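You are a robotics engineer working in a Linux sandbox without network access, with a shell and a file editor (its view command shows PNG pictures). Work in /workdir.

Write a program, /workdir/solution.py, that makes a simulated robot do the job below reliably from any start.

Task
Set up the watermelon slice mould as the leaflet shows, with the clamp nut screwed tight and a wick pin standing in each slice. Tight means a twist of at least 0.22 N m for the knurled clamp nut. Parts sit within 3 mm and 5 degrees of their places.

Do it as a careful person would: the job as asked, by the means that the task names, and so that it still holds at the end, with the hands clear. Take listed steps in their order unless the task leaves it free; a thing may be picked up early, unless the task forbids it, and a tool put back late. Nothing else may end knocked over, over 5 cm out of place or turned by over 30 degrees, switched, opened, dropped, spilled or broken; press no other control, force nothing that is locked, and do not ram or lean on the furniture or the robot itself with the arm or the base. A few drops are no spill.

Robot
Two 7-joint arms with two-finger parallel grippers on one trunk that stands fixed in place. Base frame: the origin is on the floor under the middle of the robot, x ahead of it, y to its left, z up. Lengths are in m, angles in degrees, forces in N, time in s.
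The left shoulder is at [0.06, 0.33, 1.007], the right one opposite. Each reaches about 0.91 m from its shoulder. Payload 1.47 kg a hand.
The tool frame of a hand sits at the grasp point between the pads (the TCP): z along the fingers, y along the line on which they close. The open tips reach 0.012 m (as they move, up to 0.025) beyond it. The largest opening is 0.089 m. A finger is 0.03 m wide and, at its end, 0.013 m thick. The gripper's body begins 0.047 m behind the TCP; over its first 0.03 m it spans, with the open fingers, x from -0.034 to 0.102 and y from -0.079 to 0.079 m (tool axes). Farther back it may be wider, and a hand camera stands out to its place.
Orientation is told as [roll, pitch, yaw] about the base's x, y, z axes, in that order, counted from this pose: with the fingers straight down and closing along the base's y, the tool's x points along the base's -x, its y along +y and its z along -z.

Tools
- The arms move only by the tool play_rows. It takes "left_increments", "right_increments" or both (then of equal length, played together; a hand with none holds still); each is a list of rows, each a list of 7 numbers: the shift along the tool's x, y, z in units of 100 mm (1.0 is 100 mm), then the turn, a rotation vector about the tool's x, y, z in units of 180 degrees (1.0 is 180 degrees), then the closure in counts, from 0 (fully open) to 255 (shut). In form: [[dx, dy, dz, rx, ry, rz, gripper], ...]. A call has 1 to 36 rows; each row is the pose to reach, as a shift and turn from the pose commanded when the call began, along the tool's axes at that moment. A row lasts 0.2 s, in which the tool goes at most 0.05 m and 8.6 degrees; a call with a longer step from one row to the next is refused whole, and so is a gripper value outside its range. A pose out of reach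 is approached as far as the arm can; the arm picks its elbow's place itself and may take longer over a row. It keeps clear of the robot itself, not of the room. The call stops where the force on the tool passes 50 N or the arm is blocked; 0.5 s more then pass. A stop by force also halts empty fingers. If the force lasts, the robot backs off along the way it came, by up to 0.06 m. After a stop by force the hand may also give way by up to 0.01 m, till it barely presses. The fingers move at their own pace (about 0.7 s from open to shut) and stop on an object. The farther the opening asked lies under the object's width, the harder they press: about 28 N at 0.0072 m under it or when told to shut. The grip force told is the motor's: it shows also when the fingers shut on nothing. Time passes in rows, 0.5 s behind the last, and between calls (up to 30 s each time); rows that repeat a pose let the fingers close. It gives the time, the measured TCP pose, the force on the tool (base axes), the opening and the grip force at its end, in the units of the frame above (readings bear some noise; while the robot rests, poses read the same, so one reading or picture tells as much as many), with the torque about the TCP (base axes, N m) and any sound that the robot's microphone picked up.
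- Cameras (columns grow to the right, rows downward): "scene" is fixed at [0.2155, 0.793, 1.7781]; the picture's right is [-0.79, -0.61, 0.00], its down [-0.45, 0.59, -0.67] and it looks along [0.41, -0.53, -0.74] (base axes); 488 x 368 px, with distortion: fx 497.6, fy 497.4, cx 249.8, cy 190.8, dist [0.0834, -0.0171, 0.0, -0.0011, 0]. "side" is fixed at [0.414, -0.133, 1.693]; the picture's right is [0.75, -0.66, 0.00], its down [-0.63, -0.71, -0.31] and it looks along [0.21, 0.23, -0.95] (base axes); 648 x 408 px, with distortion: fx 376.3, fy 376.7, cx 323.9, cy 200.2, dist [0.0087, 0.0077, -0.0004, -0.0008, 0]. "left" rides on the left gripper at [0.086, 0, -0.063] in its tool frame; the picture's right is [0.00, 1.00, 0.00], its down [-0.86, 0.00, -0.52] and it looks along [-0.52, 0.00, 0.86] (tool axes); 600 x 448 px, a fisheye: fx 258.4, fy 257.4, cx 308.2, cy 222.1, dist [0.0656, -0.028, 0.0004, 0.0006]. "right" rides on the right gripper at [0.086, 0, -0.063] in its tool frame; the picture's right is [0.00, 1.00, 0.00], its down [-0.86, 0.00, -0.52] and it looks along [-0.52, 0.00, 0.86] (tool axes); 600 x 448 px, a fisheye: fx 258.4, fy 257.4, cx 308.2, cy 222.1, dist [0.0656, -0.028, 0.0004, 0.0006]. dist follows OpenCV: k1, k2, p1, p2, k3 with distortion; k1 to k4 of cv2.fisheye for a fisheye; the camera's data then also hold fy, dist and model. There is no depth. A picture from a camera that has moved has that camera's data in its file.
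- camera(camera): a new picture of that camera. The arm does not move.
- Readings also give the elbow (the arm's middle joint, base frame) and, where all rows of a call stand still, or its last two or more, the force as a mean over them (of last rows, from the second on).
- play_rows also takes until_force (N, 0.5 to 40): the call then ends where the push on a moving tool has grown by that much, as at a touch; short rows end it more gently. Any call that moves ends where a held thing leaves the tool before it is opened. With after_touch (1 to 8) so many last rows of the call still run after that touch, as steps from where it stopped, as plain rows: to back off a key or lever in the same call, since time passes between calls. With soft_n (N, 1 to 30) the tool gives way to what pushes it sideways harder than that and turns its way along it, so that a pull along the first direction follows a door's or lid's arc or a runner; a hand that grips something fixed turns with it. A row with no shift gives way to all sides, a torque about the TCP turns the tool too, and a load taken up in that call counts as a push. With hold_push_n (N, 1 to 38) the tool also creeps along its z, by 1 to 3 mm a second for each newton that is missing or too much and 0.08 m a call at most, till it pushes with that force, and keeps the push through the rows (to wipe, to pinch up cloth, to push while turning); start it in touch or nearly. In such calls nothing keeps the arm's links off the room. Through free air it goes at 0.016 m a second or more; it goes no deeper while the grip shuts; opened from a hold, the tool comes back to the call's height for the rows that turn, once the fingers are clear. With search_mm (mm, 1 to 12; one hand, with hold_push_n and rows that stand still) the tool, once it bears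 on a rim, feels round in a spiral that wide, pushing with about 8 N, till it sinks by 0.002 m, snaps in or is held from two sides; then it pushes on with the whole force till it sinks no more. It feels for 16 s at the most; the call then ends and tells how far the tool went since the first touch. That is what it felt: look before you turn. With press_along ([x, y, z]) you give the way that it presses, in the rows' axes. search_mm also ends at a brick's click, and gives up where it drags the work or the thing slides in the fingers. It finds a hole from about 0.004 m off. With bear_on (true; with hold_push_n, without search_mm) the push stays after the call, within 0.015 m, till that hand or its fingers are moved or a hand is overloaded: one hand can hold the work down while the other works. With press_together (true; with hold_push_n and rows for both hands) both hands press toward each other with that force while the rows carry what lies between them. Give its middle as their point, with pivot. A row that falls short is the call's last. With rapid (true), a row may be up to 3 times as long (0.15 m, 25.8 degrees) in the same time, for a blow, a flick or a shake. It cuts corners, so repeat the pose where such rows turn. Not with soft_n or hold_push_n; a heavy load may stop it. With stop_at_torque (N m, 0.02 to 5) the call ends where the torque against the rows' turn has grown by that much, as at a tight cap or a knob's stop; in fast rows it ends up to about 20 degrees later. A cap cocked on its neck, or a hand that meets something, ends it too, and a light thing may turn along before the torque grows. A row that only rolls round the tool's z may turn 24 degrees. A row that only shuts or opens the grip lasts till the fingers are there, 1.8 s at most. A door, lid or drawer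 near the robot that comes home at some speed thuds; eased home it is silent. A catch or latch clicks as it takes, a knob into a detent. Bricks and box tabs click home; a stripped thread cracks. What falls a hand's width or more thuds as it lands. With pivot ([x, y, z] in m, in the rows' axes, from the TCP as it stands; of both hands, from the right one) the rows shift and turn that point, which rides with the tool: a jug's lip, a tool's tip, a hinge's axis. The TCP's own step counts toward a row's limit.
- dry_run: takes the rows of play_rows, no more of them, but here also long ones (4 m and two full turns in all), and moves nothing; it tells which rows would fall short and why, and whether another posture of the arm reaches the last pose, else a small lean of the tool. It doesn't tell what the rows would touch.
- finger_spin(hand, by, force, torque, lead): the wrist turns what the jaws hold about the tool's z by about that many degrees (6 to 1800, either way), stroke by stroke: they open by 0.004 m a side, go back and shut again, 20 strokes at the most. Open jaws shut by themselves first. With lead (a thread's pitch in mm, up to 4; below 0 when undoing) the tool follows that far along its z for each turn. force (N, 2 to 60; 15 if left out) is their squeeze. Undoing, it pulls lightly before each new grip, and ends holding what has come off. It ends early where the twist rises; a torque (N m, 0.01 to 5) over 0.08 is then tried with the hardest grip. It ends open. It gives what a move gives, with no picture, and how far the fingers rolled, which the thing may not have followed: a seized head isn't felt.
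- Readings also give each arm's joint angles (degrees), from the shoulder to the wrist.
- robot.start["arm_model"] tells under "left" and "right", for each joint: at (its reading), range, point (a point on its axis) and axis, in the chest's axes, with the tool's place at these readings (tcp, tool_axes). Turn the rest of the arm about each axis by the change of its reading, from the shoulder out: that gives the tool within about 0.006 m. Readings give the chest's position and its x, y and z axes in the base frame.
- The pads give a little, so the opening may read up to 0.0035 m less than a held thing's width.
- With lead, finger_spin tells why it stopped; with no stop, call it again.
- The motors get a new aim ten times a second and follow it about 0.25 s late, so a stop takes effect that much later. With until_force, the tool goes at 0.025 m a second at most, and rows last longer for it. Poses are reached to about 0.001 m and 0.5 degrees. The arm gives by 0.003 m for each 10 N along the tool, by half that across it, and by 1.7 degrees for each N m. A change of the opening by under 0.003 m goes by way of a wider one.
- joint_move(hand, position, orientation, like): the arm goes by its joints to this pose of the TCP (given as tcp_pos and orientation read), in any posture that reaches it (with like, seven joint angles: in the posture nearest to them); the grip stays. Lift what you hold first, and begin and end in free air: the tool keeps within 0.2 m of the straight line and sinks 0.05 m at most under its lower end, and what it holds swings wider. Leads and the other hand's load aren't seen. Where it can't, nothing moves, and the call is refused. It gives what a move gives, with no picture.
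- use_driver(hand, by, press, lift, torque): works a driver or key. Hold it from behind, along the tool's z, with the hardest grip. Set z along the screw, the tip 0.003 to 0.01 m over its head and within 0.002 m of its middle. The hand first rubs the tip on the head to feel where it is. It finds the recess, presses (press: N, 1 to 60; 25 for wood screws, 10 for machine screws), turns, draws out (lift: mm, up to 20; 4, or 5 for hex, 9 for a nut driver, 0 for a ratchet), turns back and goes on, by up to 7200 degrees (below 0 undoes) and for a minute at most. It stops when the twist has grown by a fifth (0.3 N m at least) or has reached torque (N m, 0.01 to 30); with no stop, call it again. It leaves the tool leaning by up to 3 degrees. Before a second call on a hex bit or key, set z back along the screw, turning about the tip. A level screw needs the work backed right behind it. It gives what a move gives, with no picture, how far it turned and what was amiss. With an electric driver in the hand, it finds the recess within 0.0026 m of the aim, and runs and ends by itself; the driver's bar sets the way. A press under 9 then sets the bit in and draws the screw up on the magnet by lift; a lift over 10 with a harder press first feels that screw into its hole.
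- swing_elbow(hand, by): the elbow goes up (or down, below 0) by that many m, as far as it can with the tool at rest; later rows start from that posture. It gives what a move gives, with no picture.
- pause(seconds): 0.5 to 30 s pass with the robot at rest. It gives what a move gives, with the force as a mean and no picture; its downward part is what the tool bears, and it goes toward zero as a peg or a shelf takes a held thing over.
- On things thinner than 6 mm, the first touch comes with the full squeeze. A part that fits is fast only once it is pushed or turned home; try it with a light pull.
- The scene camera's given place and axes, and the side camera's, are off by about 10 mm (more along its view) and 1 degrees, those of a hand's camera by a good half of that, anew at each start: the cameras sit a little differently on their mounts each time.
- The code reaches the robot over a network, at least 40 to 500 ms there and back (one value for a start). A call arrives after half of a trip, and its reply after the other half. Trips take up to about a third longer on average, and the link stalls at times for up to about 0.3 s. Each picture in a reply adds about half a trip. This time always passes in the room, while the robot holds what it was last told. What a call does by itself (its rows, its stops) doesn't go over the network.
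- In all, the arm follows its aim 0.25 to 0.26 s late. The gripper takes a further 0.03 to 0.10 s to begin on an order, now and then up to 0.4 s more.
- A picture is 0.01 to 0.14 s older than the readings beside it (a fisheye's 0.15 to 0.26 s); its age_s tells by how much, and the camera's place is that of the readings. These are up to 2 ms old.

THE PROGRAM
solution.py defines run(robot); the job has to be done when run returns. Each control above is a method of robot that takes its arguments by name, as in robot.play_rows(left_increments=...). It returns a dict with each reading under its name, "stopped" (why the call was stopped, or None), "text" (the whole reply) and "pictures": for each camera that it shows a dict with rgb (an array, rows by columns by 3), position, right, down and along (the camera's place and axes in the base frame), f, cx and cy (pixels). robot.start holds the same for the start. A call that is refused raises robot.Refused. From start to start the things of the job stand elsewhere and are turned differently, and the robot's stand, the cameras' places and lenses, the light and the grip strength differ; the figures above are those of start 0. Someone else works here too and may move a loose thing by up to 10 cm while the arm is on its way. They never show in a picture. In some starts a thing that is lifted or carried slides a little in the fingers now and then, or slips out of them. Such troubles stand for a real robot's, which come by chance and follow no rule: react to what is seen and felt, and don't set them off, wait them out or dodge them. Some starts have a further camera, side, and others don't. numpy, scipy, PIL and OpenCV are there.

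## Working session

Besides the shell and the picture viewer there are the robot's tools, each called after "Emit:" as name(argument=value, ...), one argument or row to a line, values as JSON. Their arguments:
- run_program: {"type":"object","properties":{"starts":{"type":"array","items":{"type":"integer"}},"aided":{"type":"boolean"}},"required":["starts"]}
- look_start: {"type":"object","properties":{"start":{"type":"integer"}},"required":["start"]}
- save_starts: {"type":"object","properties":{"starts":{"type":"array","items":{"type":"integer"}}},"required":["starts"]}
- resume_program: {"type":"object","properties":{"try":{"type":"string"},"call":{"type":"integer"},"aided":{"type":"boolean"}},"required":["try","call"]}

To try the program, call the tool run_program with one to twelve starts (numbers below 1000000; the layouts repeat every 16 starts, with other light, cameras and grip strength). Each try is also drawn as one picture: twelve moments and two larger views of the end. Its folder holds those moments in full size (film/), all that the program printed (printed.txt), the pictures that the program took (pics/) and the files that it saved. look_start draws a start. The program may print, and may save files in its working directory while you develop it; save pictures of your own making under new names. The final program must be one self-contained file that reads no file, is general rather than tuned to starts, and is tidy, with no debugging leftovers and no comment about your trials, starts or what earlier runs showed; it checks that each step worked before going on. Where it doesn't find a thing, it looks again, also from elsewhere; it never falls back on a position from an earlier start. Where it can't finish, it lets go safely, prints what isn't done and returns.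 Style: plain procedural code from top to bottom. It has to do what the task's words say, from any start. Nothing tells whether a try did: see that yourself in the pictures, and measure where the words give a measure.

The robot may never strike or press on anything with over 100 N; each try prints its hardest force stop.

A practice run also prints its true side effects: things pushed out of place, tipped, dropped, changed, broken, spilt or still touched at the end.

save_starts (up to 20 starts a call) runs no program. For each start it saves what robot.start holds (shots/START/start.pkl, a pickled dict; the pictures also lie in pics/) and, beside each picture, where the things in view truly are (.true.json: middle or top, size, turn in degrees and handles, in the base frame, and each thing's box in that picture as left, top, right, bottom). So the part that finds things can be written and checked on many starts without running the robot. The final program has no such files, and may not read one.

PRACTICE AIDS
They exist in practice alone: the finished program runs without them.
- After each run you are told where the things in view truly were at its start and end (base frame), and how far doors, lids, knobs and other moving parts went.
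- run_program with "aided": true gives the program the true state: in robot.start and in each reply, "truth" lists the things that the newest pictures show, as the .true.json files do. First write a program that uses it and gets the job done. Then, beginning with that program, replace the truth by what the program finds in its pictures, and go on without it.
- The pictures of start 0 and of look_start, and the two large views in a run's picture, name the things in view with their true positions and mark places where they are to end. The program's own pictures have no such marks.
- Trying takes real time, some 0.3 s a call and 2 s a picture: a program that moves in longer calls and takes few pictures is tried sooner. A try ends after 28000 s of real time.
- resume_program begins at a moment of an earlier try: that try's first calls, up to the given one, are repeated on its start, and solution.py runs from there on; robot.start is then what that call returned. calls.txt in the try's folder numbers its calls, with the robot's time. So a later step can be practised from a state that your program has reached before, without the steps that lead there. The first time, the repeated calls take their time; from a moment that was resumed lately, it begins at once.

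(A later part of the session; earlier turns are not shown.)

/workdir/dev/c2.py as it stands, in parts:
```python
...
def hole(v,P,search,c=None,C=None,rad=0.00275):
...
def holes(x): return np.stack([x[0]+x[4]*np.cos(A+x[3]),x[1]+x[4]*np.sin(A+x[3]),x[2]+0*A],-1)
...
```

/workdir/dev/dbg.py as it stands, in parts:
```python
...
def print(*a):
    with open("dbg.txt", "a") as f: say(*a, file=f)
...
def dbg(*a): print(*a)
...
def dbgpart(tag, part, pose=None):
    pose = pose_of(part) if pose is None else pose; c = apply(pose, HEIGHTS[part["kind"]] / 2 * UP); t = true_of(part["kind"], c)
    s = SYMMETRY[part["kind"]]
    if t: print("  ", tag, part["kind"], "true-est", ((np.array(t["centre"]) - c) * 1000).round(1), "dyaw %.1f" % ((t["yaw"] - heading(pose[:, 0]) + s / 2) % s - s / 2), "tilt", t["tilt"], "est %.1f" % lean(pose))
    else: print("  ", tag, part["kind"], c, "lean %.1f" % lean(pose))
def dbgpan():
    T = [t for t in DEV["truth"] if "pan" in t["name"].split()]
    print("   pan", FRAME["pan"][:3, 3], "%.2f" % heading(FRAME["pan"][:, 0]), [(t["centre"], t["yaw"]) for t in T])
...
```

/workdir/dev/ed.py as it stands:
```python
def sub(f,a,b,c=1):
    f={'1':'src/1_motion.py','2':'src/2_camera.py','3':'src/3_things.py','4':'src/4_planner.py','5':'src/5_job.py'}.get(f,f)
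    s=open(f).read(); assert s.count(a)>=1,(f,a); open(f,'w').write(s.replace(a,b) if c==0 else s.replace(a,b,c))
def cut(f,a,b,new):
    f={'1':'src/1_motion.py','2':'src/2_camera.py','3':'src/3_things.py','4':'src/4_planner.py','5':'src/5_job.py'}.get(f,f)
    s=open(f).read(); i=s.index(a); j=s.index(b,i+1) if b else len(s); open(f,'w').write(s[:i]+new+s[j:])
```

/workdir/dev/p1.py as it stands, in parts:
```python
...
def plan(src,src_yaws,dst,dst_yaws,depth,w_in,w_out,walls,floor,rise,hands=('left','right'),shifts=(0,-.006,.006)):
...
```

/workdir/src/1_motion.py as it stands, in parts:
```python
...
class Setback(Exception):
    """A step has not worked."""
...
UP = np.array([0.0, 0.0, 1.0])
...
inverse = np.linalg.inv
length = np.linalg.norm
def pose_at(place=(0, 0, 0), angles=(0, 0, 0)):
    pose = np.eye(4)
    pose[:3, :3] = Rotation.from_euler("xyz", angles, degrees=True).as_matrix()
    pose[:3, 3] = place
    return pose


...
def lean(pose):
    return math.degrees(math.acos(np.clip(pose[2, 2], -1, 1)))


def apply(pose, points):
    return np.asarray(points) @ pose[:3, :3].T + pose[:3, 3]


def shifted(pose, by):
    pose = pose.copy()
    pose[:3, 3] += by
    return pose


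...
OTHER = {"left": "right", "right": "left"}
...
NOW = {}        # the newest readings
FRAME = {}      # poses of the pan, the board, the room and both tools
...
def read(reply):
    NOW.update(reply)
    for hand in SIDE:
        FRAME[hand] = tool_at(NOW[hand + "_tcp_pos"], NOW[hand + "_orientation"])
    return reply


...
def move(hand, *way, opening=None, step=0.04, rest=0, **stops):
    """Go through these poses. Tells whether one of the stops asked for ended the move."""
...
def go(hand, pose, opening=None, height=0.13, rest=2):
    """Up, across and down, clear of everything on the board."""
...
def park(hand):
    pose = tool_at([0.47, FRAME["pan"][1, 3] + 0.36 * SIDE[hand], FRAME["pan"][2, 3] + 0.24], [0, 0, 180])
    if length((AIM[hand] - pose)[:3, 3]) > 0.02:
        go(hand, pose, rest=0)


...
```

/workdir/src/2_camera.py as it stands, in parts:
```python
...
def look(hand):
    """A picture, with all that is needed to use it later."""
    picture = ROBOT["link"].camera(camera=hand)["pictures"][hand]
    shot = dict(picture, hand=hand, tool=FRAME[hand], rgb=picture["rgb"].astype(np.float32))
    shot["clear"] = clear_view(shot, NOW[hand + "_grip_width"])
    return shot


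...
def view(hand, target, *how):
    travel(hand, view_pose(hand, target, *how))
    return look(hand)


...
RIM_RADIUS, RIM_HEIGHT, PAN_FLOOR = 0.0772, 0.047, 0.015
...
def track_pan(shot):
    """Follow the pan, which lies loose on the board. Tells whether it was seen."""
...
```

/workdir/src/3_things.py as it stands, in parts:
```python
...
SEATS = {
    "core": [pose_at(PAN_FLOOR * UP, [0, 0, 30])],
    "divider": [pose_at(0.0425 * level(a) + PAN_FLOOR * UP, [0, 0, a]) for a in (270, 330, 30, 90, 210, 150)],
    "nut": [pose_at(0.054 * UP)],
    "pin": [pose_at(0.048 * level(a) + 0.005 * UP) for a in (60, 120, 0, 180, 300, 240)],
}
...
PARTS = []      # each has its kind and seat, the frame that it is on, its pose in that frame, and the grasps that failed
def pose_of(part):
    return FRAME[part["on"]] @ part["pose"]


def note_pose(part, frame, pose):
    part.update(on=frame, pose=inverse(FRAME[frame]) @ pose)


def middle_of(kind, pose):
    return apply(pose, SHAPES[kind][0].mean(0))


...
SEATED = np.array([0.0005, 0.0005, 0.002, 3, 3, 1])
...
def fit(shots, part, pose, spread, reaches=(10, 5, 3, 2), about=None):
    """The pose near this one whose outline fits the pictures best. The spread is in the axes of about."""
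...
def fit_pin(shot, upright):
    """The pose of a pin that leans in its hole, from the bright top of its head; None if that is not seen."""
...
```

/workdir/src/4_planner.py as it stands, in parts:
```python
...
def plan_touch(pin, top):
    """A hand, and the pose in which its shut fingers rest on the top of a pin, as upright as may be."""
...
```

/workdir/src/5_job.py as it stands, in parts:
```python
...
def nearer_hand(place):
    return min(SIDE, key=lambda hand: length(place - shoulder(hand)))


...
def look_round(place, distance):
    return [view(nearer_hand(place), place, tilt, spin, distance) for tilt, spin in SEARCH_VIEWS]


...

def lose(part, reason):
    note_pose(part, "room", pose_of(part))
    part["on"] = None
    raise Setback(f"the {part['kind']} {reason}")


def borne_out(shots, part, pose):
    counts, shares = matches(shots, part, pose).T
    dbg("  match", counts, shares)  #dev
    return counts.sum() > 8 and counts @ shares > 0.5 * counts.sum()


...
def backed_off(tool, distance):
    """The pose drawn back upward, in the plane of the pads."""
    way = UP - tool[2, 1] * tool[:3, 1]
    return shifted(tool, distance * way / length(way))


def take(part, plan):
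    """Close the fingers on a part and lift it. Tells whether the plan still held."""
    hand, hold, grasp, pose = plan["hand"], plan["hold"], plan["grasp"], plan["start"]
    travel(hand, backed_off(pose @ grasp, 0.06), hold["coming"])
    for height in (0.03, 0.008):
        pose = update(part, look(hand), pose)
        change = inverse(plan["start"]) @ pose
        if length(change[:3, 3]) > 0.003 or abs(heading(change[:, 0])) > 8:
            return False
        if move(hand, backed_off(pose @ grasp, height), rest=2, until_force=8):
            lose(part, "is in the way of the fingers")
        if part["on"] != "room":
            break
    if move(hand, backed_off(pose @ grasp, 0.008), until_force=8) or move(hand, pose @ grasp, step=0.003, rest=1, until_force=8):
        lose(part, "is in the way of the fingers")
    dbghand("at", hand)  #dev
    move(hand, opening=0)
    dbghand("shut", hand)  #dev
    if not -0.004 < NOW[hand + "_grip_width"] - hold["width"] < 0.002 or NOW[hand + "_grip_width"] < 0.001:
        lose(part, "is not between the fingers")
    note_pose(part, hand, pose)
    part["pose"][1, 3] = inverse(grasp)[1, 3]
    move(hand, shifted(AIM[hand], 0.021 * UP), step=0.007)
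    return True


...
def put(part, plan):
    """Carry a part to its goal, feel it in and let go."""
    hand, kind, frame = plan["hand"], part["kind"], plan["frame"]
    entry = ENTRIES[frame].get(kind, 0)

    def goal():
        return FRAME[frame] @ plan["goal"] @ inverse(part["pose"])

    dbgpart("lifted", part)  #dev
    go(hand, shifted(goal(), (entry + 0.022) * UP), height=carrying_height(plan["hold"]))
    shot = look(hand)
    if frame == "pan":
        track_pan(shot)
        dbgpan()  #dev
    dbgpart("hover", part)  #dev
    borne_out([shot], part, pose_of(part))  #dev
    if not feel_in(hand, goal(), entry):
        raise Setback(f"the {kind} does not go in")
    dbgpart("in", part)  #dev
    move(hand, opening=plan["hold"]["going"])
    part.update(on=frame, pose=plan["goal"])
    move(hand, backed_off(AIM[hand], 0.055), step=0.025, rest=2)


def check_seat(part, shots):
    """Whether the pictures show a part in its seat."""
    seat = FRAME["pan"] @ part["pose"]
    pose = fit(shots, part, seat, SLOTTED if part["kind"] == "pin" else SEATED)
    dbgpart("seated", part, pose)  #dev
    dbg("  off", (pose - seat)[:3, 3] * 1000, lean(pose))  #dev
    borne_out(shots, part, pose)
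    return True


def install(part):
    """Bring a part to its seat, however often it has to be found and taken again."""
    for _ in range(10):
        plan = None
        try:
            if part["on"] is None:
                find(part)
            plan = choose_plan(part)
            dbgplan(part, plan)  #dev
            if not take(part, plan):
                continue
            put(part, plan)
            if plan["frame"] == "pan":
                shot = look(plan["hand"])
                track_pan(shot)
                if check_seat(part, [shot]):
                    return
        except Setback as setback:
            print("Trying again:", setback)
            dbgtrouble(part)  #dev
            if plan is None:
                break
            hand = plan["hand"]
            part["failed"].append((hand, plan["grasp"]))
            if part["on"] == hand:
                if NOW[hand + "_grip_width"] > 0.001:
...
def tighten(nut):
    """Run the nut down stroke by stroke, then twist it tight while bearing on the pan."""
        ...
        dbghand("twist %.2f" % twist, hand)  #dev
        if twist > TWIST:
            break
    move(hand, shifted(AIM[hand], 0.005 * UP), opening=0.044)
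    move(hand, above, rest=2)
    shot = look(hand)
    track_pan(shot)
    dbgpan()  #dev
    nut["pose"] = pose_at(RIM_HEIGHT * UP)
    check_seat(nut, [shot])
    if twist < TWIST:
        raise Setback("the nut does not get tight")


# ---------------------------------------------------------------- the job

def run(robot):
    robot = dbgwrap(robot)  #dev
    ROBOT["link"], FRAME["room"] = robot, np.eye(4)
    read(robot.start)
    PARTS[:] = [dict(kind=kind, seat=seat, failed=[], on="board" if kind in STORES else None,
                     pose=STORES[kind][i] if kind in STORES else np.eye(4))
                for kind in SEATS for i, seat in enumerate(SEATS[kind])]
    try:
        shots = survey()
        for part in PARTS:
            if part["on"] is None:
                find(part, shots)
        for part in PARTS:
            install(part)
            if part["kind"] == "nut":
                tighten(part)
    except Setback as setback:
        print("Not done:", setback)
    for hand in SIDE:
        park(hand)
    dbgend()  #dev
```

```bash
cd /workdir && ls runs | tail -12 && cat dev/q7.py && cat dev/dbg.py && grep -h NUDGE runs/023*/dbg.txt | head -20; for d in runs/023*; do echo $d $(grep -c NUDGE $d/dbg.txt) $(grep -c DONE $d/dbg.txt); tail -3 $d/printed.txt; done
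```

```text
022_start315
022_start316
022_start317
022_start318
022_start319
022_start320
023_start321
023_start323
023_start325
023_start330
023_start333
023_start336
import glob,sys,numpy as np
R=np.array([[float(v) for v in l.split()[1:]] for f in glob.glob(f'runs/{sys.argv[1]}_*/dbg.txt') for l in open(f) if l.startswith('NUDGE') and ' . ' not in l])
print(len(R))
for c,name in((1,'over'),(2,'depth'),(3,'rows'),(0,'pin'),(4,'before')):
    for v in np.unique(R[:,c]):
        S=R[R[:,c]==v]; print(name,v,len(S),''.join(str(int(x)) for x in sorted(S[:,5])),'u %.1f v %.1f'%(np.median(S[:,8]),np.median(abs(S[:,9]))))


# ================================================================ dev only
import pickle, time, traceback
np.set_printoptions(precision=4, suppress=True, linewidth=200)
LOG = []; DEV = {"truth": []}
say = print
def print(*a):
    with open("dbg.txt", "a") as f: say(*a, file=f)
def restore(robot, blob):
    import base64
    ROBOT["link"] = Proxy(robot)
    for into, what in zip((MOUNT, BALANCE, GLARE, FRAME, PARTS, AIM, OPENING, ADRIFT), pickle.loads(base64.b64decode(blob))):
        into.extend(what) if isinstance(into, list) else into.update(what)
    if "left_tcp_pos" in robot.start: read(robot.start)
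    else: call("pause", seconds=0.5)
class Proxy:
    def __init__(s, r): s.r = r; s.Refused = r.Refused; s.start = r.start; LOG.append(("start", dict(r.start)))
    def __getattr__(s, name):
        def f(**kw):
            state = pickle.dumps((MOUNT, BALANCE, GLARE, FRAME, PARTS, AIM, OPENING, ADRIFT))
            r = getattr(s.r, name)(**kw)
            if "truth" in r: DEV["truth"] = r["truth"]
            d = dict(r, state=state, args=kw)
            if name == "camera":
                print("  [pic %d %s]" % (sum(t.startswith("snap") for t, _ in LOG), kw["camera"]))
            LOG.append((("snap " if name == "camera" else "") + name, d))
            t = [l for l in r["text"].split("\n") if not l.startswith(("left_", "right_", "time", "chest", "left joints", "right joints", "stops so far"))]
            if t and name != "camera" and not (len(t) == 1 and "as was asked" in t[0]): print("  ## call", len(LOG) - 1, " | ".join(t)[:300])
            return r
        return f
def dbgwrap(robot): return Proxy(robot)
def dbg(*a): print(*a)
def dbghand(tag, h):
    print("  ", tag, "c%d t%.0f" % (len(LOG) - 1, NOW["time"]), "err", ((FRAME[h] - AIM[h])[:3, 3] * 1000).round(1), "F", NOW[h + "_contact_force"], "Mz", NOW[h + "_moment"][2], "w", NOW[h + "_grip_width"])
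HEIGHTS = {"core": 0.032, "divider": 0.048, "nut": 0.038, "pin": 0.06}
def true_of(kind, c):
    T = [t for t in DEV["truth"] if kind in t["name"].split()]
    return min(T, key=lambda t: length(np.array(t["centre"]) - c)) if T else None
def dbgpart(tag, part, pose=None):
    pose = pose_of(part) if pose is None else pose; c = apply(pose, HEIGHTS[part["kind"]] / 2 * UP); t = true_of(part["kind"], c)
    s = SYMMETRY[part["kind"]]
    if t: print("  ", tag, part["kind"], "true-est", ((np.array(t["centre"]) - c) * 1000).round(1), "dyaw %.1f" % ((t["yaw"] - heading(pose[:, 0]) + s / 2) % s - s / 2), "tilt", t["tilt"], "est %.1f" % lean(pose))
    else: print("  ", tag, part["kind"], c, "lean %.1f" % lean(pose))
def dbgpan():
    T = [t for t in DEV["truth"] if "pan" in t["name"].split()]
    print("   pan", FRAME["pan"][:3, 3], "%.2f" % heading(FRAME["pan"][:, 0]), [(t["centre"], t["yaw"]) for t in T])
def dbgplan(part, p):
    h = p["hand"]; a = p["start"] @ p["grasp"]; b = FRAME[p["frame"]] @ p["goal"] @ p["grasp"]; g = inverse(p["grasp"]) @ np.r_[p["hold"]["height"] * UP, 1]
    print("PLAN", part["kind"], [q is part for q in PARTS].index(True), "c%d t%.0f" % (len(LOG) - 1, NOW["time"]), h, p["frame"], angles_of(h, a).round(), angles_of(h, b).round(), (g[[0, 2]] * 1000).round(), p["start"][:3, 3])
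def dbgtrouble(part):
    ROBOT["link"].camera(camera="scene")
    print("!! TROUBLE c%d t%.0f" % (len(LOG) - 1, NOW["time"]), [(t["centre"], t["yaw"], t["tilt"]) for t in DEV["truth"] if part["kind"] in t["name"].split()])
def dbgend(): print("END t%.0f" % NOW["time"])
run0 = run
def run(robot):
    try:
        if "RESUME" in globals(): restore(robot, RESUME); resumed()
        else: run0(robot)
    except Exception: print("!! CRASH", traceback.format_exc())
    finally: pickle.dump(LOG, open("log.pkl", "wb"))
NUDGE 1 2.2 1.8 3 6 3 5.8 -92 2.2 0.9 8 0 0 2
NUDGE 2 2.9 3.0 3 6 6 5.6 6 3.0 -4.3 0 1 1 1
NUDGE 0 2.9 1.8 3 6 6 5.4 -178 2.6 -4.9 0 1 1 1
NUDGE 0 2.9 1.8 3 6 3 5.5 -60 3.0 0.8 0 0 0 2
NUDGE 2 2.2 3.0 2 6 3 5.2 130 0.2 -2.5 8 1 0 1
NUDGE 5 2.2 1.8 3 7 4 6.8 58 3.4 -1.7 0 0 0 2
NUDGE 3 2.2 3.0 2 6 3 5.3 25 1.9 -2.2 8 0 1 2
NUDGE 4 2.2 1.8 2 6 3 5.2 176 0.4 -3.0 0 1 1 2
NUDGE 5 2.2 1.8 3 4 8 3.8 -152 7.2 1.6 8 1 1 2
NUDGE 5 2.2 3.0 3 8 7 7.4 41 3.1 -5.6 8 0 1 2
NUDGE 5 2.2 1.8 3 7 2 6.4 160 1.8 -0.4 8 0 0 1
NUDGE 1 2.2 1.8 3 6 3 5.4 112 1.6 -2.4 8 1 0 2
NUDGE 0 2.2 1.8 3 6 4 5.7 138 -1.2 -3.2 0 1 1 1
NUDGE 3 2.2 1.8 3 6 6 4.6 155 -4.7 2.9 0 0 1 2
NUDGE 3 2.9 3.0 2 6 2 5.5 123 2.5 0.2 0 0 1 2
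NUDGE 4 2.2 1.8 3 4 3 4.2 -85 2.3 -1.0 0 1 1 1
NUDGE 2 2.9 3.0 3 5 3 4.4 -137 1.2 -2.8 0 1 0 2
NUDGE 1 2.2 3.0 2 5 2 4.4 -120 2.0 0.5 0 0 0 2
NUDGE 0 2.2 3.0 2 5 2 4.5 -153 0.9 1.3 0 0 0 1
NUDGE 2 2.2 1.8 3 6 3 5.6 -21 2.7 -0.3 8 0 0 1
runs/023_start321 56 18
runs/023_start323 62 13
runs/023_start325 66 8
runs/023_start330 59 15
runs/023_start333 56 18
runs/023_start336 65 9
```

```bash
cd /workdir && cat > dev/q10.py <<'E'
import glob,sys,numpy as np
R=np.array([[float(v) for v in l.split()[1:]] for f in glob.glob(f'runs/{sys.argv[1]}_*/dbg.txt') for l in open(f) if l.startswith('NUDGE') and ' . ' not in l])
print(len(R))
H=np.hypot(R[:,8],R[:,9])
for c,name in((1,'over'),(2,'depth'),(3,'rows'),(10,'tilt'),(11,'arc'),(12,'slow'),(13,'hold'),(0,'pin')):
    for v in np.unique(R[:,c]):
        m=R[:,c]==v;S=R[m]; print(name,v,len(S),'ok%.2f'%np.mean(H[m]<3.6),'ok3 %.2f'%np.mean(H[m]<3.0),'<=4 %.2f'%np.mean(S[:,5]<=4),'u %.1f v %.1f'%(np.median(S[:,8]),np.median(abs(S[:,9]))))
import itertools
for o,a,s in itertools.product((2.2,2.9),(0,1),(0,1)):
    m=(R[:,1]==o)&(R[:,11]==a)&(R[:,12]==s); print(o,'arc',a,'slow',s,m.sum(),'ok%.2f'%np.mean(H[m]<3.6),'ok3 %.2f'%np.mean(H[m]<3.0),'u %.1f'%np.median(R[m,8]))
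for o,d in itertools.product((2.2,2.9),(1.8,3.0)):
    m=(R[:,1]==o)&(R[:,2]==d)&(R[:,11]==0); print(o,d,m.sum(),'ok%.2f'%np.mean(H[m]<3.6),'ok3 %.2f'%np.mean(H[m]<3.0),'u %.1f'%np.median(R[m,8]))
for f in sorted(glob.glob(f'runs/{sys.argv[1]}_*/dbg.txt')):
    print([int(l.split()[1]) for l in open(f) if l.startswith('DONE')])
E
python3 dev/q10.py 023; grep OFFS runs/023_start325/dbg.txt | head -50
```

```text
364
over 2.2 185 ok0.76 ok3 0.60 <=4 0.82 u 1.5 v 1.9
over 2.9 179 ok0.60 ok3 0.36 <=4 0.74 u 2.2 v 1.9
depth 1.8 186 ok0.70 ok3 0.50 <=4 0.77 u 1.7 v 1.7
depth 3.0 178 ok0.67 ok3 0.46 <=4 0.79 u 1.9 v 2.1
rows 2.0 174 ok0.66 ok3 0.44 <=4 0.78 u 1.8 v 1.9
rows 3.0 190 ok0.71 ok3 0.52 <=4 0.78 u 1.8 v 1.8
tilt 0.0 174 ok0.69 ok3 0.48 <=4 0.82 u 2.1 v 1.6
tilt 1.0 5 ok0.60 ok3 0.60 <=4 0.80 u 2.0 v 2.0
tilt 2.0 3 ok0.67 ok3 0.33 <=4 0.67 u 1.9 v 2.7
tilt 3.0 1 ok1.00 ok3 1.00 <=4 1.00 u 2.0 v 1.7
tilt 8.0 179 ok0.68 ok3 0.48 <=4 0.74 u 1.6 v 2.1
tilt 9.0 2 ok1.00 ok3 0.50 <=4 1.00 u 2.9 v 1.1
arc 0.0 180 ok0.74 ok3 0.53 <=4 0.81 u 2.5 v 0.8
arc 1.0 184 ok0.63 ok3 0.43 <=4 0.75 u 1.2 v 2.6
slow 0.0 185 ok0.68 ok3 0.46 <=4 0.79 u 1.6 v 2.1
slow 1.0 179 ok0.69 ok3 0.50 <=4 0.76 u 2.0 v 1.6
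hold 1.0 170 ok0.64 ok3 0.45 <=4 0.76 u 1.6 v 1.9
hold 2.0 194 ok0.72 ok3 0.51 <=4 0.79 u 2.0 v 1.9
pin 0.0 64 ok0.61 ok3 0.42 <=4 0.72 u 2.1 v 1.8
pin 1.0 68 ok0.72 ok3 0.40 <=4 0.84 u 1.6 v 2.2
pin 2.0 55 ok0.73 ok3 0.55 <=4 0.78 u 1.9 v 2.1
pin 3.0 49 ok0.71 ok3 0.63 <=4 0.80 u 2.0 v 1.2
pin 4.0 61 ok0.75 ok3 0.56 <=4 0.82 u 1.5 v 2.1
pin 5.0 67 ok0.60 ok3 0.39 <=4 0.72 u 1.6 v 1.7
2.2 arc 0 slow 0 44 ok0.82 ok3 0.55 u 1.9
2.2 arc 0 slow 1 51 ok0.78 ok3 0.73 u 2.0
2.2 arc 1 slow 0 44 ok0.75 ok3 0.61 u 0.8
2.2 arc 1 slow 1 46 ok0.70 ok3 0.50 u 0.6
2.9 arc 0 slow 0 46 ok0.63 ok3 0.37 u 2.8
2.9 arc 0 slow 1 39 ok0.72 ok3 0.46 u 2.9
2.9 arc 1 slow 0 51 ok0.53 ok3 0.33 u 1.3
2.9 arc 1 slow 1 43 ok0.56 ok3 0.28 u 1.4
2.2 1.8 48 ok0.88 ok3 0.71 u 2.0
2.2 3.0 47 ok0.72 ok3 0.57 u 1.9
2.9 1.8 43 ok0.67 ok3 0.42 u 2.8
2.9 3.0 42 ok0.67 ok3 0.40 u 3.0
[19, 21, 23, 28, 30, 32, 34, 37, 41, 43, 45, 47, 49, 55, 57, 58, 62, 68]
[7, 15, 20, 23, 27, 30, 39, 41, 45, 63, 65, 72, 74]
[8, 14, 21, 32, 34, 37, 39, 43]
[6, 10, 12, 20, 34, 36, 38, 50, 52, 54, 60, 63, 65, 67, 72]
[11, 13, 15, 17, 19, 21, 23, 26, 28, 34, 36, 41, 46, 52, 65, 67, 69, 73]
[9, 11, 13, 16, 36, 39, 42, 63, 65]
OFFS 2.8 5.5 2.2 2.0 5.0 3.6 | 3 6 2 2 6 4
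OFFS 2.8 5.6 2.3 2.0 5.2 4.0 | 3 6 3 2 6 4
OFFS 3.0 2.0 2.3 2.2 5.2 4.5 | 3 2 3 2 6 5
OFFS 3.0 2.3 2.6 2.2 2.7 6.8 | 3 2 3 2 3 8
OFFS 3.4 2.5 2.6 2.4 2.9 4.4 | 3 3 3 2 3 5
OFFS 3.4 2.8 3.4 2.1 3.1 7.1 | 4 3 3 2 3 7
OFFS 3.6 2.7 3.0 2.6 3.2 3.1 | 4 3 3 2 3 3
OFFS 5.2 2.7 3.3 2.4 3.4 3.1 | 6 3 4 3 3 3
OFFS 3.1 2.9 3.5 2.6 3.5 3.4 | 3 3 4 3 4 4
OFFS 3.4 2.9 3.7 2.9 5.4 3.7 | 3 3 4 3 6 4
OFFS 3.8 2.9 3.9 2.9 2.7 4.0 | 4 3 5 3 3 4
OFFS 3.8 3.5 4.6 2.5 2.7 2.7 | 4 3 5 3 3 3
OFFS 4.2 3.1 5.5 3.0 2.6 3.1 | 4 4 6 3 3 3
OFFS 4.8 3.3 3.4 3.3 2.9 3.2 | 5 4 3 3 3 3
OFFS 2.7 3.5 3.4 3.5 3.1 3.2 | 3 4 4 4 3 3
OFFS 3.0 3.9 3.4 4.9 3.3 3.3 | 3 4 4 6 4 3
OFFS 2.8 3.7 3.6 3.6 3.5 3.6 | 3 4 4 4 4 4
OFFS 2.8 2.4 3.8 3.6 3.9 3.9 | 3 3 4 4 4 4
OFFS 3.1 2.8 4.0 3.8 4.1 3.1 | 3 3 4 4 5 3
OFFS 3.3 3.0 4.2 4.0 1.8 3.4 | 3 3 4 4 2 3
OFFS 3.3 3.2 2.5 4.2 1.8 3.4 | 3 4 3 4 2 4
OFFS 3.4 3.4 2.8 1.8 2.0 3.5 | 4 4 3 2 2 4
OFFS 3.8 4.1 2.9 2.0 2.0 6.7 | 4 5 3 2 2 8
OFFS 4.1 4.5 3.2 2.0 2.2 6.4 | 4 6 3 2 2 7
OFFS 4.8 4.9 3.4 2.2 2.4 7.2 | 5 6 4 2 2 7
OFFS 5.4 5.0 3.6 2.6 2.4 4.0 | 6 6 4 3 2 4
OFFS 1.8 5.0 3.7 2.4 2.4 4.2 | 2 6 4 3 2 5
OFFS 1.8 4.8 3.9 2.6 2.4 4.4 | 2 6 4 3 2 5
OFFS 2.0 2.1 4.5 2.4 2.6 6.5 | 2 2 5 3 2 8
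OFFS 2.0 2.1 5.4 2.6 2.8 3.6 | 2 2 6 3 3 4
OFFS 2.0 2.1 4.3 2.6 2.8 3.7 | 2 2 4 3 3 4
OFFS 2.2 2.4 3.0 2.8 2.8 3.9 | 2 2 3 3 3 4
OFFS 2.0 2.1 3.0 3.4 3.2 2.4 | 2 2 3 3 3 2
OFFS 2.2 2.3 3.0 5.4 2.8 2.6 | 2 2 3 6 3 2
OFFS 2.4 2.4 3.0 2.6 3.0 2.7 | 2 2 3 3 3 2
OFFS 2.2 2.4 5.4 2.8 3.2 3.0 | 2 2 6 3 3 2
OFFS 2.4 2.6 5.8 3.0 3.2 2.8 | 3 2 6 3 3 3
OFFS 2.6 2.5 2.2 3.0 3.4 3.0 | 3 2 2 3 3 3
OFFS 2.6 2.5 2.2 3.2 5.4 3.0 | 3 2 2 3 6 3
OFFS 2.8 2.7 2.2 3.2 2.6 3.1 | 3 3 3 4 3 3
OFFS 2.8 2.7 2.2 5.8 2.7 3.3 | 3 3 3 6 3 3
OFFS 3.0 2.5 3.0 4.2 3.1 3.5 | 3 3 3 4 3 3
OFFS 3.0 2.7 2.9 3.0 3.2 3.7 | 3 3 3 3 3 4
OFFS 3.2 3.0 2.7 2.7 3.1 2.6 | 3 3 3 3 3 3
OFFS 5.8 3.1 2.7 2.7 3.3 2.6 | 6 3 3 3 3 3
OFFS 3.8 3.1 2.9 2.7 3.3 2.6 | 4 3 3 3 3 3
OFFS 2.3 3.3 2.9 3.1 3.8 2.8 | 2 3 3 4 4 3
OFFS 2.4 3.4 3.0 3.1 4.2 2.8 | 2 3 4 4 5 3
OFFS 2.4 3.4 3.3 3.7 2.2 3.0 | 2 3 4 4 2 3
OFFS 2.5 3.5 3.5 5.4 2.5 3.2 | 3 4 4 6 2 3
```

```bash
cd /workdir && grep -c nan runs/023*/dbg.txt; grep -h "match\|off \|seated" runs/018_start205/dbg.txt | head -80; cat dev/ed.py; cat build.py; cat dev/o2.py
```

```text
runs/023_start321/dbg.txt:0
runs/023_start323/dbg.txt:0
runs/023_start325/dbg.txt:0
runs/023_start330/dbg.txt:0
runs/023_start333/dbg.txt:0
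runs/023_start336/dbg.txt:0
def sub(f,a,b,c=1):
    f={'1':'src/1_motion.py','2':'src/2_camera.py','3':'src/3_things.py','4':'src/4_planner.py','5':'src/5_job.py'}.get(f,f)
    s=open(f).read(); assert s.count(a)>=1,(f,a); open(f,'w').write(s.replace(a,b) if c==0 else s.replace(a,b,c))
def cut(f,a,b,new):
    f={'1':'src/1_motion.py','2':'src/2_camera.py','3':'src/3_things.py','4':'src/4_planner.py','5':'src/5_job.py'}.get(f,f)
    s=open(f).read(); i=s.index(a); j=s.index(b,i+1) if b else len(s); open(f,'w').write(s[:i]+new+s[j:])
import glob,sys
s="\n".join(open(f).read() for f in sorted(glob.glob('src/[0-9]_*.py')))
if 'final' in sys.argv: s="".join(l for l in s.splitlines(True) if not l.rstrip().endswith('#dev'))
else:
    s+=open('dev/dbg.py').read()
    for a in sys.argv[1:]: s+=open(a).read()
open('solution.py','w').write(s); compile(s,'solution.py','exec'); print(len(s.splitlines()),'lines')
import glob,pickle,time,sys
for f in sorted(glob.glob('src/[0-9]_*.py')): exec(open(f).read())
np.set_printoptions(precision=4,suppress=True,linewidth=200)
def shots(path):
    L=pickle.load(open(path,'rb')); last={}; out=[]
    for n,(tag,r) in enumerate(L):
        last.update(r)
        if tag.startswith('snap'):
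            for c,p in r['pictures'].items():
                if c in SIDE:
                    s=dict(p,hand=c,tool=tool_at(last[c+'_tcp_pos'],last[c+'_orientation']),rgb=p['rgb'].astype(np.float32),tag=tag,truth=last.get('truth'),n=n,w=last[c+'_grip_width'],
                           tools={h:tool_at(last[h+'_tcp_pos'],last[h+'_orientation']) for h in SIDE},time=last['time'],state=r.get('state'))
                    out.append(s)
    return out
def ready(V):
    for s in V: s['clear']=clear_view(s,s['w'])
    return V
def save(name,L,cols):
    H=max(i.shape[0] for i in L);W=max(i.shape[1] for i in L)
    L=[cv2.copyMakeBorder(np.clip(i if i.ndim==3 else np.dstack([i]*3),0,255).astype(np.uint8),0,H-i.shape[0]+2,0,W-i.shape[1]+2,0) for i in L]
    while len(L)%cols: L.append(L[0]*0)
    cv2.imwrite(name,np.vstack([np.hstack(L[i:i+cols]) for i in range(0,len(L),cols)])[...,::-1])
def crop(s,c,half,z=3,img=None):
    u,v=project(s,np.array(c)).round().astype(int); im=s['rgb'] if img is None else img
    M=np.float32([[z,0,-(u-half)*z],[0,z,-(v-half)*z]])
    return np.clip(cv2.warpAffine(im,M,(2*half*z,2*half*z),flags=cv2.INTER_CUBIC),0,255).astype(np.uint8),lambda uv:(uv-[u-half,v-half])*z
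def dots(im,uv,col,r=1):
    for u,v in np.reshape(uv,(-1,2)): cv2.circle(im,(int(round(u*16)),int(round(v*16))),int(r*16),col,-1,cv2.LINE_AA,4)
def truths(s,name): return [t for t in s['truth'] if name in t['name']]
def reset():
    for h in SIDE: MOUNT[h]=np.zeros(6); BALANCE[h]=np.ones(3)
    GLARE['rim']=0.
def tpose(t): return pose_at([*t['centre'][:2],t['foot_top_z'][0]],[0,0,t['yaw']])
def setup(k):
    C=pickle.load(open('v/cal.pkl','rb'))[k]; MOUNT.update(C[0]); BALANCE.update(C[1]); GLARE.update(C[2])
    FRAME.update(pan=C[3],board=C[3],room=np.eye(4)); PARTS[:]=[dict(kind=kd,on='board',pose=p) for kd in STORES for p in STORES[kd]]
def overlay(s,part,pose,half=50,z=4):
    im,f=crop(s,middle_of(part['kind'],pose),half,z); P,N,e=outline_edges(s,part['kind'],pose,height_map(part),look_alikes(s,part),3)
    uv=project(s,P); ok=np.isfinite(e); dots(im,f(uv[ok]),(255,255,0),1); dots(im,f(uv[~ok]),(0,0,255),1); dots(im,f(uv[ok]+N[ok]*e[ok,None]),(255,0,255),1); return im
def load_state(blob):
    for into,what in zip((MOUNT,BALANCE,GLARE,FRAME,PARTS,AIM,OPENING),pickle.loads(blob)):
        if isinstance(into,list): into[:]=what
        else: into.update(what)grep: runs/018_start205/dbg.txt: No such file or directory
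```

```bash
cd /workdir && grep -A28 "PLAN nut" runs/018_start205/dbg.txt | head -60; cat dev/t1.py; cat dev/mkres.py
```

```text
import time
exec(open('dev/m1.py').read()); exec(open('dev/p1.py').read())
LAY={0:((0.685,0.08),(0.609,0.356),(0.842,-0.103)),1:((0.635,0.03),(0.64,0.418),(0.539,-0.13)),2:((0.685,-0.02),(0.673,0.364),(0.853,0.194)),3:((0.635,0.08),(0.551,0.327),(0.808,0.281)),4:((0.635,0.08),(0.722,0.264),(0.836,0.206)),5:((0.635,0.03),(0.798,0.27),(0.561,0.151)),6:((0.635,0.03),(0.799,0.214),(0.733,0.254)),7:((0.635,0.08),(0.582,0.354),(0.731,-0.192)),8:((0.635,0.08),(0.721,0.256),(0.777,-0.167)),9:((0.635,0.08),(0.556,0.34),(0.70,-0.223)),10:((0.635,-0.07),(0.753,-0.024),(0.54,-0.319)),11:((0.735,0.08),(0.677,0.305),(0.859,0.178)),12:((0.635,0.08),(0.778,-0.062),(0.535,-0.186)),13:((0.635,0.13),(0.578,0.256),(0.784,-0.084)),14:((0.635,0.13),(0.725,0.426),(0.695,-0.138)),15:((0.685,0.13),(0.807,-0.064),(0.686,-0.192))}
def f(p): return None if p is None else '%s t%d gx%d %d>%d %s c%.0f'%(p['hand'][0],p['tilt'],p['grip'][0]*1000,p['pick'],p['place'],[int(c*1000) for c in p['clear']],p['cost'])
for k in (0,1,3,4,10,11,12,14,15):
    pan,core,nut=LAY[k]; PAN.update(at=np.array([*pan,0.739]),yaw=0.); t0=time.time()
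    core=np.array([*core,0.739]); nut=np.array([*nut,0.739])
    rack=[onboard(.02,.125+.036*i) for i in range(6)]; pins=[onboard(x,y) for y in(-.16,-.215,-.27) for x in(.01,-.05)]
    W=lambda L,g: sum([g(p) for p in L],[])
    F=fixtures(); wp=W(pins,lambda p:post(p,.007,.06)); wr=W(rack,lambda p:divider_walls(p,0))
    print(k,'core',f(plan(core+.023*UP,range(10,370,60),polar(0,0,.038),range(0,360,60),.015,.052,.044,F+wp+wr+post(nut,.019,.038),.739,(.08,.06))))
    done=post(polar(0,0,.015),.017,.032); out=[]
    for i,th in enumerate((330,30,90,270,150,210)):
        out.append(f(plan(rack[i]+.034*UP,(0,180),polar(.0425,th,.049),(th,th+180),.015,.02,.01,F+wp+W(rack[i+1:],lambda p:divider_walls(p,0))+post(nut,.019,.038)+done,.739,(.07,.055),shifts=(0,))))
        done+=divider_walls(polar(.0425,th,.015),th)
    print('   div',out)
    print('   nut',f(plan(nut+.029*UP,range(0,360,15),polar(0,0,.083),range(0,360,15),.016,.05,.042,F+wp+done,.739,(.08,.03))),'vertical',round(stretch('left',polar(0,0,.102),[0,0,180]),4))
    done+=post(polar(0,0,.047),.016,.038); out=[]
    for i,th in enumerate((60,120,0,180,300,240)):
        out.append(f(plan(pins[i]+.054*UP,range(0,360,15),polar(.048,th,.057),range(0,360,15),.019,.028,.017,F+W(pins[i+1:],lambda p:post(p,.007,.06))+done,.739,(.08,.075))))
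        done+=post(polar(.048,th,.001),.007,.06)
    print('   pin',out,round(time.time()-t0,1))
import sys,pickle,base64
L=pickle.load(open(f'runs/{sys.argv[1]}/log.pkl','rb')); n=int(sys.argv[2])
open('dev/res.py','w').write('RESUME=%r\n'%base64.b64encode(L[n+1][1]['state']).decode())grep: runs/018_start205/dbg.txt: No such file or directory
```

```bash
cd /workdir && ls runs/018_start205; grep -h "match\|off \|seated\|PLAN" runs/018_start205/printed.txt | cut -c1-150| head -60; grep -A28 "PLAN nut" runs/018_start205/printed.txt | cut -c1-170| tail -22; df -h . | tail -1; du -sh runs
```

```text
calls.txt
film
film.png
log.pkl
pics
printed.txt
solution.py
PLAN core 0 c28 t56 left pan [ -0.  10. 177.] [  0.  10. 150.] [ 0. 15.] [0.5781 0.2559 0.7392]
  match [134.] [0.597]
PLAN core 0 c30 t89 left pan [ -0.  10. 166.] [  0.  10. 150.] [ 0. 15.] [0.5788 0.2558 0.7392]
  match [136.] [0.5368]
  match [167.] [0.503]
  match [118.] [0.3559]
   seated core true-est [-0.1  0.1  0.9] dyaw 0.1 tilt 0 est 2.4
  off [-0.1176  0.4416 -0.7806] 2.423391751117467
  match [140.] [0.9143]
PLAN divider 1 c48 t112 left pan [ -0.  10. 180.] [ 0. 10. 90.] [ 0. 15.] [0.6551 0.2548 0.7387]
  match [78.] [0.9615]
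  match [64.] [0.5312]
   seated divider true-est [-1.  -0.4 -1.3] dyaw 1.4 tilt 0 est 2.0
  off [0.9148 0.0645 1.4253] 1.9653076370070377
  match [126.] [1.]
PLAN divider 2 c64 t135 left pan [ -0.  10. 180.] [  0.  10. 150.] [ 0. 15.] [0.6551 0.2908 0.7387]
  match [77.] [0.961]
  match [65.] [0.5385]
   seated divider true-est [-0.6  0.4 -0.6] dyaw 0.9 tilt 0 est 1.1
  off [0.098  0.2357 0.6956] 1.1037362431253126
  match [131.] [0.8702]
PLAN divider 3 c80 t159 left pan [ -0.  10. 180.] [  0.  10. 210.] [ 0. 15.] [0.6552 0.3268 0.7388]
  match [92.] [0.8804]
  match [68.] [0.3382]
   seated divider true-est [ 0.1  0.7 -1.1] dyaw 0.7 tilt 0 est 1.5
  off [-0.4895  0.7127  1.1873] 1.5258388147433803
  match [106.] [0.6981]
PLAN divider 4 c97 t182 left pan [ -0.  10. 180.] [ 0. 10. 90.] [ 0. 15.] [0.6552 0.3628 0.7388]
  match [81.] [0.9506]
  match [66.] [0.2273]
   seated divider true-est [-0.8  0.1 -1.7] dyaw 1.4 tilt 0 est 2.4
  off [1.1919 0.0481 1.7648] 2.3586505948285548
  match [153.] [0.8301]
PLAN divider 5 c113 t207 left pan [ -0.  10. 180.] [  0.  10. 210.] [ 0. 15.] [0.6552 0.3988 0.7388]
  match [81.] [0.963]
  match [64.] [0.25]
   seated divider true-est [-0.1 -0.  -1. ] dyaw 1.0 tilt 0 est 1.3
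  off [-0.4631  0.6886  1.1261] 1.343582720092097
  match [114.] [0.693]
PLAN divider 6 c129 t231 left pan [ -0.  10. 180.] [  0.  10. 150.] [ 0. 15.] [0.6552 0.4348 0.7389]
  match [87.] [0.8966]
  match [60.] [0.1833]
   seated divider true-est [-0.4  0.1 -1. ] dyaw 1.3 tilt 0 est 1.4
  off [0.3626 0.7385 1.0505] 1.383713584305491
  match [91.] [0.7363]
PLAN nut 7 c145 t254 right pan [ -0.  20. 192.] [  0.  20. 225.] [ 0. 17.] [ 0.7836 -0.0839  0.7392]
  match [127.] [0.9528]
  match [152.] [0.8421]
  match [96.] [0.2917]
   seated nut true-est [-0.6 -0.4  0.1] dyaw 2.2 tilt 0 est 2.6
  off [-0.2609 -0.1278  0.0318] 2.597570646866843
  match [129.] [0.8837]
   seated nut true-est [-0.3 -0.6  2. ] dyaw -2.9 tilt 0 est 2.5
  off [ 0.0598 -0.7517 -1.8479] 2.4981926175547757
  match [150.] [0.7467]
PLAN pin 8 c219 t378 left pan [  0.  10. 150.] [  0.  10. 209.] [-4. 19.] [ 0.6449 -0.0302  0.7385]
  match [51.] [0.7451]
  match [18.] [0.2222]
   seated pin true-est [-0.7 -0.4  0.1] dyaw 0.2 tilt 2 est 1.9
  off [-0.0175  0.0074 -0.0022] 1.913667727321867
   at c153 t268 err [-0.8  1.2  1.5] F [0.2, 0.5, 0.2] Mz 0.05 w 0.0502
   shut c154 t269 err [-0.8  1.1  1.6] F [-0.4, 0.0, 0.8] Mz -0.02 w 0.0318
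   lifted nut true-est [0.1 0.  0.2] dyaw 2.3 tilt 0 est 0.2
  [pic 37 right]
   pan [0.6343 0.13   0.7389] -0.09 [([0.635, 0.13, 0.768], -90.0)]
   hover nut true-est [-0.3 -0.4  0.2] dyaw 1.9 tilt 0 est 0.3
  match [96.] [0.2917]
   entry -3.2 c159 t277 err [0.6 0.2 0.3] F [1.5, -2.1, -0.9] Mz -0.01 w 0.0318
   down 0.8 c160 t278 err [0.7 0.2 0.2] F [0.9, -0.9, -0.8] Mz -0.03 w 0.0318
   in nut true-est [-0.8 -0.1 -0.7] dyaw 2.0 tilt 0 est 0.2
  [pic 38 right]
   seated nut true-est [-0.6 -0.4  0.1] dyaw 2.2 tilt 0 est 2.6
  off [-0.2609 -0.1278  0.0318] 2.597570646866843
  match [129.] [0.8837]
   stroke 210 c169 t294 err [0.8 0.5 0.3] F [-2.4, 2.6, 0.7] Mz 0.03 w 0.032
   stroke 210 c173 t301 err [0.5 0.1 0.7] F [-5.9, 1.7, 3.0] Mz 0.08 w 0.0315
   stroke 210 c177 t309 err [0.8 0.2 1.2] F [-3.9, 2.2, 3.9] Mz 0.04 w 0.0322
   stroke 210 c181 t316 err [1.  0.6 0.5] F [-4.9, 2.9, 1.6] Mz 0.02 w 0.0319
   stroke 210 c185 t324 err [1.2 0.7 0.7] F [-0.7, 2.2, -0.1] Mz 0.08 w 0.0314
   stroke 210 c189 t331 err [ 1.3  0.9 -0.3] F [-1.8, 1.5, -0.3] Mz 0.05 w 0.0318
   stroke 210 c193 t339 err [0.7 0.2 0.7] F [1.5, 2.6, -0.8] Mz 0.02 w 0.032
   stroke 210 c197 t347 err [1.2 0.8 0.1] F [-4.2, 2.5, 1.7] Mz 0.03 w 0.0317
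/dev/vda        252G  4.3G   77G   6% /
2.7G	runs
```

```bash
cd /workdir && cp -r src src_bak1 && python3 - <<'E'
exec(open('dev/ed.py').read())
cut('5','def check_seat(part, shots):','def install(part):','''def in_seat(part, shots):
    """Whether the pictures show a part in its seat."""
    seat = FRAME["pan"] @ part["pose"]
    if part["kind"] == "pin":
        return any(pose is not None and lean(pose) < 10 for pose in (fit_pin(shot, seat) for shot in shots))
    pose = fit(shots, part, seat, SEATED)
    dbgpart("seated", part, pose)  #dev
    dbg("  off", (pose - seat)[:3, 3] * 1000, lean(pose))  #dev
    return borne_out(shots, part, pose) and length((pose - seat)[:3, 3]) < 0.003 and lean(pose) < 5


def check_seat(part, hand):
    """Make sure of a part that has been put in: from where the hand is, and in doubt from all round."""
    shot = look(hand)
    track_pan(shot)
    if not (in_seat(part, [shot]) or in_seat(part, look_round(middle_of(part["kind"], pose_of(part)), 0.17))):
        lose(part, "is not in its seat")


''')
sub('5','''                shot = look(plan["hand"])
                track_pan(shot)
                if check_seat(part, [shot]):
                    return
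''','''                return check_seat(part, plan["hand"])
''')
sub('5','''    shot = look(hand)
    track_pan(shot)
    dbgpan()  #dev
    nut["pose"] = pose_at(RIM_HEIGHT * UP)
    check_seat(nut, [shot])
''','''    nut["pose"] = pose_at(RIM_HEIGHT * UP)
    check_seat(nut, hand)
    dbgpan()  #dev
''')
sub('5','''# ---------------------------------------------------------------- the job
''','''# ---------------------------------------------------------------- the wick pins

def pin_offsets(pins):
    """How far the top of each pin stands off the axis of its hole; None for a pin that is not seen."""
    middle = apply(FRAME["pan"], 0.065 * UP)
    offsets = [None] * len(pins)
    for spin in (0, 50, -50):
        shot = view(nearer_hand(middle), middle, 0, spin, 0.15)
        track_pan(shot)
        for i, pin in enumerate(pins):
            pose = fit_pin(shot, pose_of(pin)) if offsets[i] is None else None
            if pose is not None:
                offsets[i] = (apply(pose, 0.06 * UP) - apply(pose_of(pin), 0.06 * UP)) * [1, 1, 0]
        if all(offset is not None for offset in offsets):
            break
    return offsets


def right_pin(pin, offset):
    """Rest the finger tips on the head of a pin and draw it upright, till its shaft bears on the far side of the hole."""
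    hand, touch = plan_touch(pin, apply(pose_of(pin), 0.06 * UP) + offset)
    stroke = -offset * (1 + 0.0021 / length(offset))
    park(OTHER[hand])
    go(hand, shifted(touch, 0.006 * UP), 0, height=0.115, rest=1)
    way = [(0, 4), (0, 2), (0, 1), (0, -1.8), (0, -1.8), (0.33, -1.8), (0.67, -1.8), *[(1, -1.8)] * 3,
           (1, -0.9), (1, 0.5), (1, 3), (1, 8)]
    move(hand, *[shifted(touch, share * stroke + height / 1000 * UP) for share, height in way])


def stand_pins_up(pins):
    """The pins are loose in their holes. Right the one that leans most, till all stand within about four degrees."""
    for attempt in range(60):
        offsets = pin_offsets(pins)
        dbgpins(offsets)  #dev
        missing = [pin for pin, offset in zip(pins, offsets) if offset is None]
        for pin in missing:
            mislay(pin)
            install(pin)
        if not missing:
            pin, offset = max(zip(pins, offsets), key=lambda pair: length(pair[1]))
            if length(offset) < min(0.0039, 0.0034 + 0.00002 * attempt):
                return
            right_pin(pin, offset)
    raise Setback("not all pins stand upright")


# ---------------------------------------------------------------- the job
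''')
sub('5','''def lose(part, reason):
    note_pose(part, "room", pose_of(part))
    part["on"] = None
''','''def mislay(part):
    note_pose(part, "room", pose_of(part))
    part["on"] = None


def lose(part, reason):
    mislay(part)
''')
sub('5','''                note_pose(part, "room", pose_of(part))
                part["on"] = None
            move(hand, opening=plan''','''                mislay(part)
            move(hand, opening=plan''')
sub('5','''                tighten(part)
''','''                tighten(part)
        stand_pins_up([part for part in PARTS if part["kind"] == "pin"])
''')
sub('5','''    if move(hand, backed_off(pose @ grasp, 0.008), until_force=8) or move(hand, pose @ grasp, step=0.003, rest=1, until_force=8):
        lose''','''    if (move(hand, backed_off(pose @ grasp, 0.008), until_force=8)
            or move(hand, pose @ grasp, step=0.003, rest=1, until_force=8)):
        lose''')
sub('dev/dbg.py','def dbgend():','''def dbgpins(offs):
    row = ['.'] * 6
    for x in DEV["truth"]:
        if 'pin' in x['name'].split():
            d = apply(inverse(FRAME["pan"]), np.array(x['centre']))
            if np.hypot(*d[:2]) < 0.06: row[int(np.argmin([length(d[:2] - p[:2, 3]) for p in SEATS["pin"]]))] = str(x['tilt'])
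    print("OFFS t%.0f" % NOW["time"], *["%.1f" % (1000 * length(o)) if o is not None else "none" for o in offs], "|", *row)
def dbgend():''')
E
python3 build.py; rm -rf runs/00* runs/01[0-3]*
```

```text
1375 lines
```

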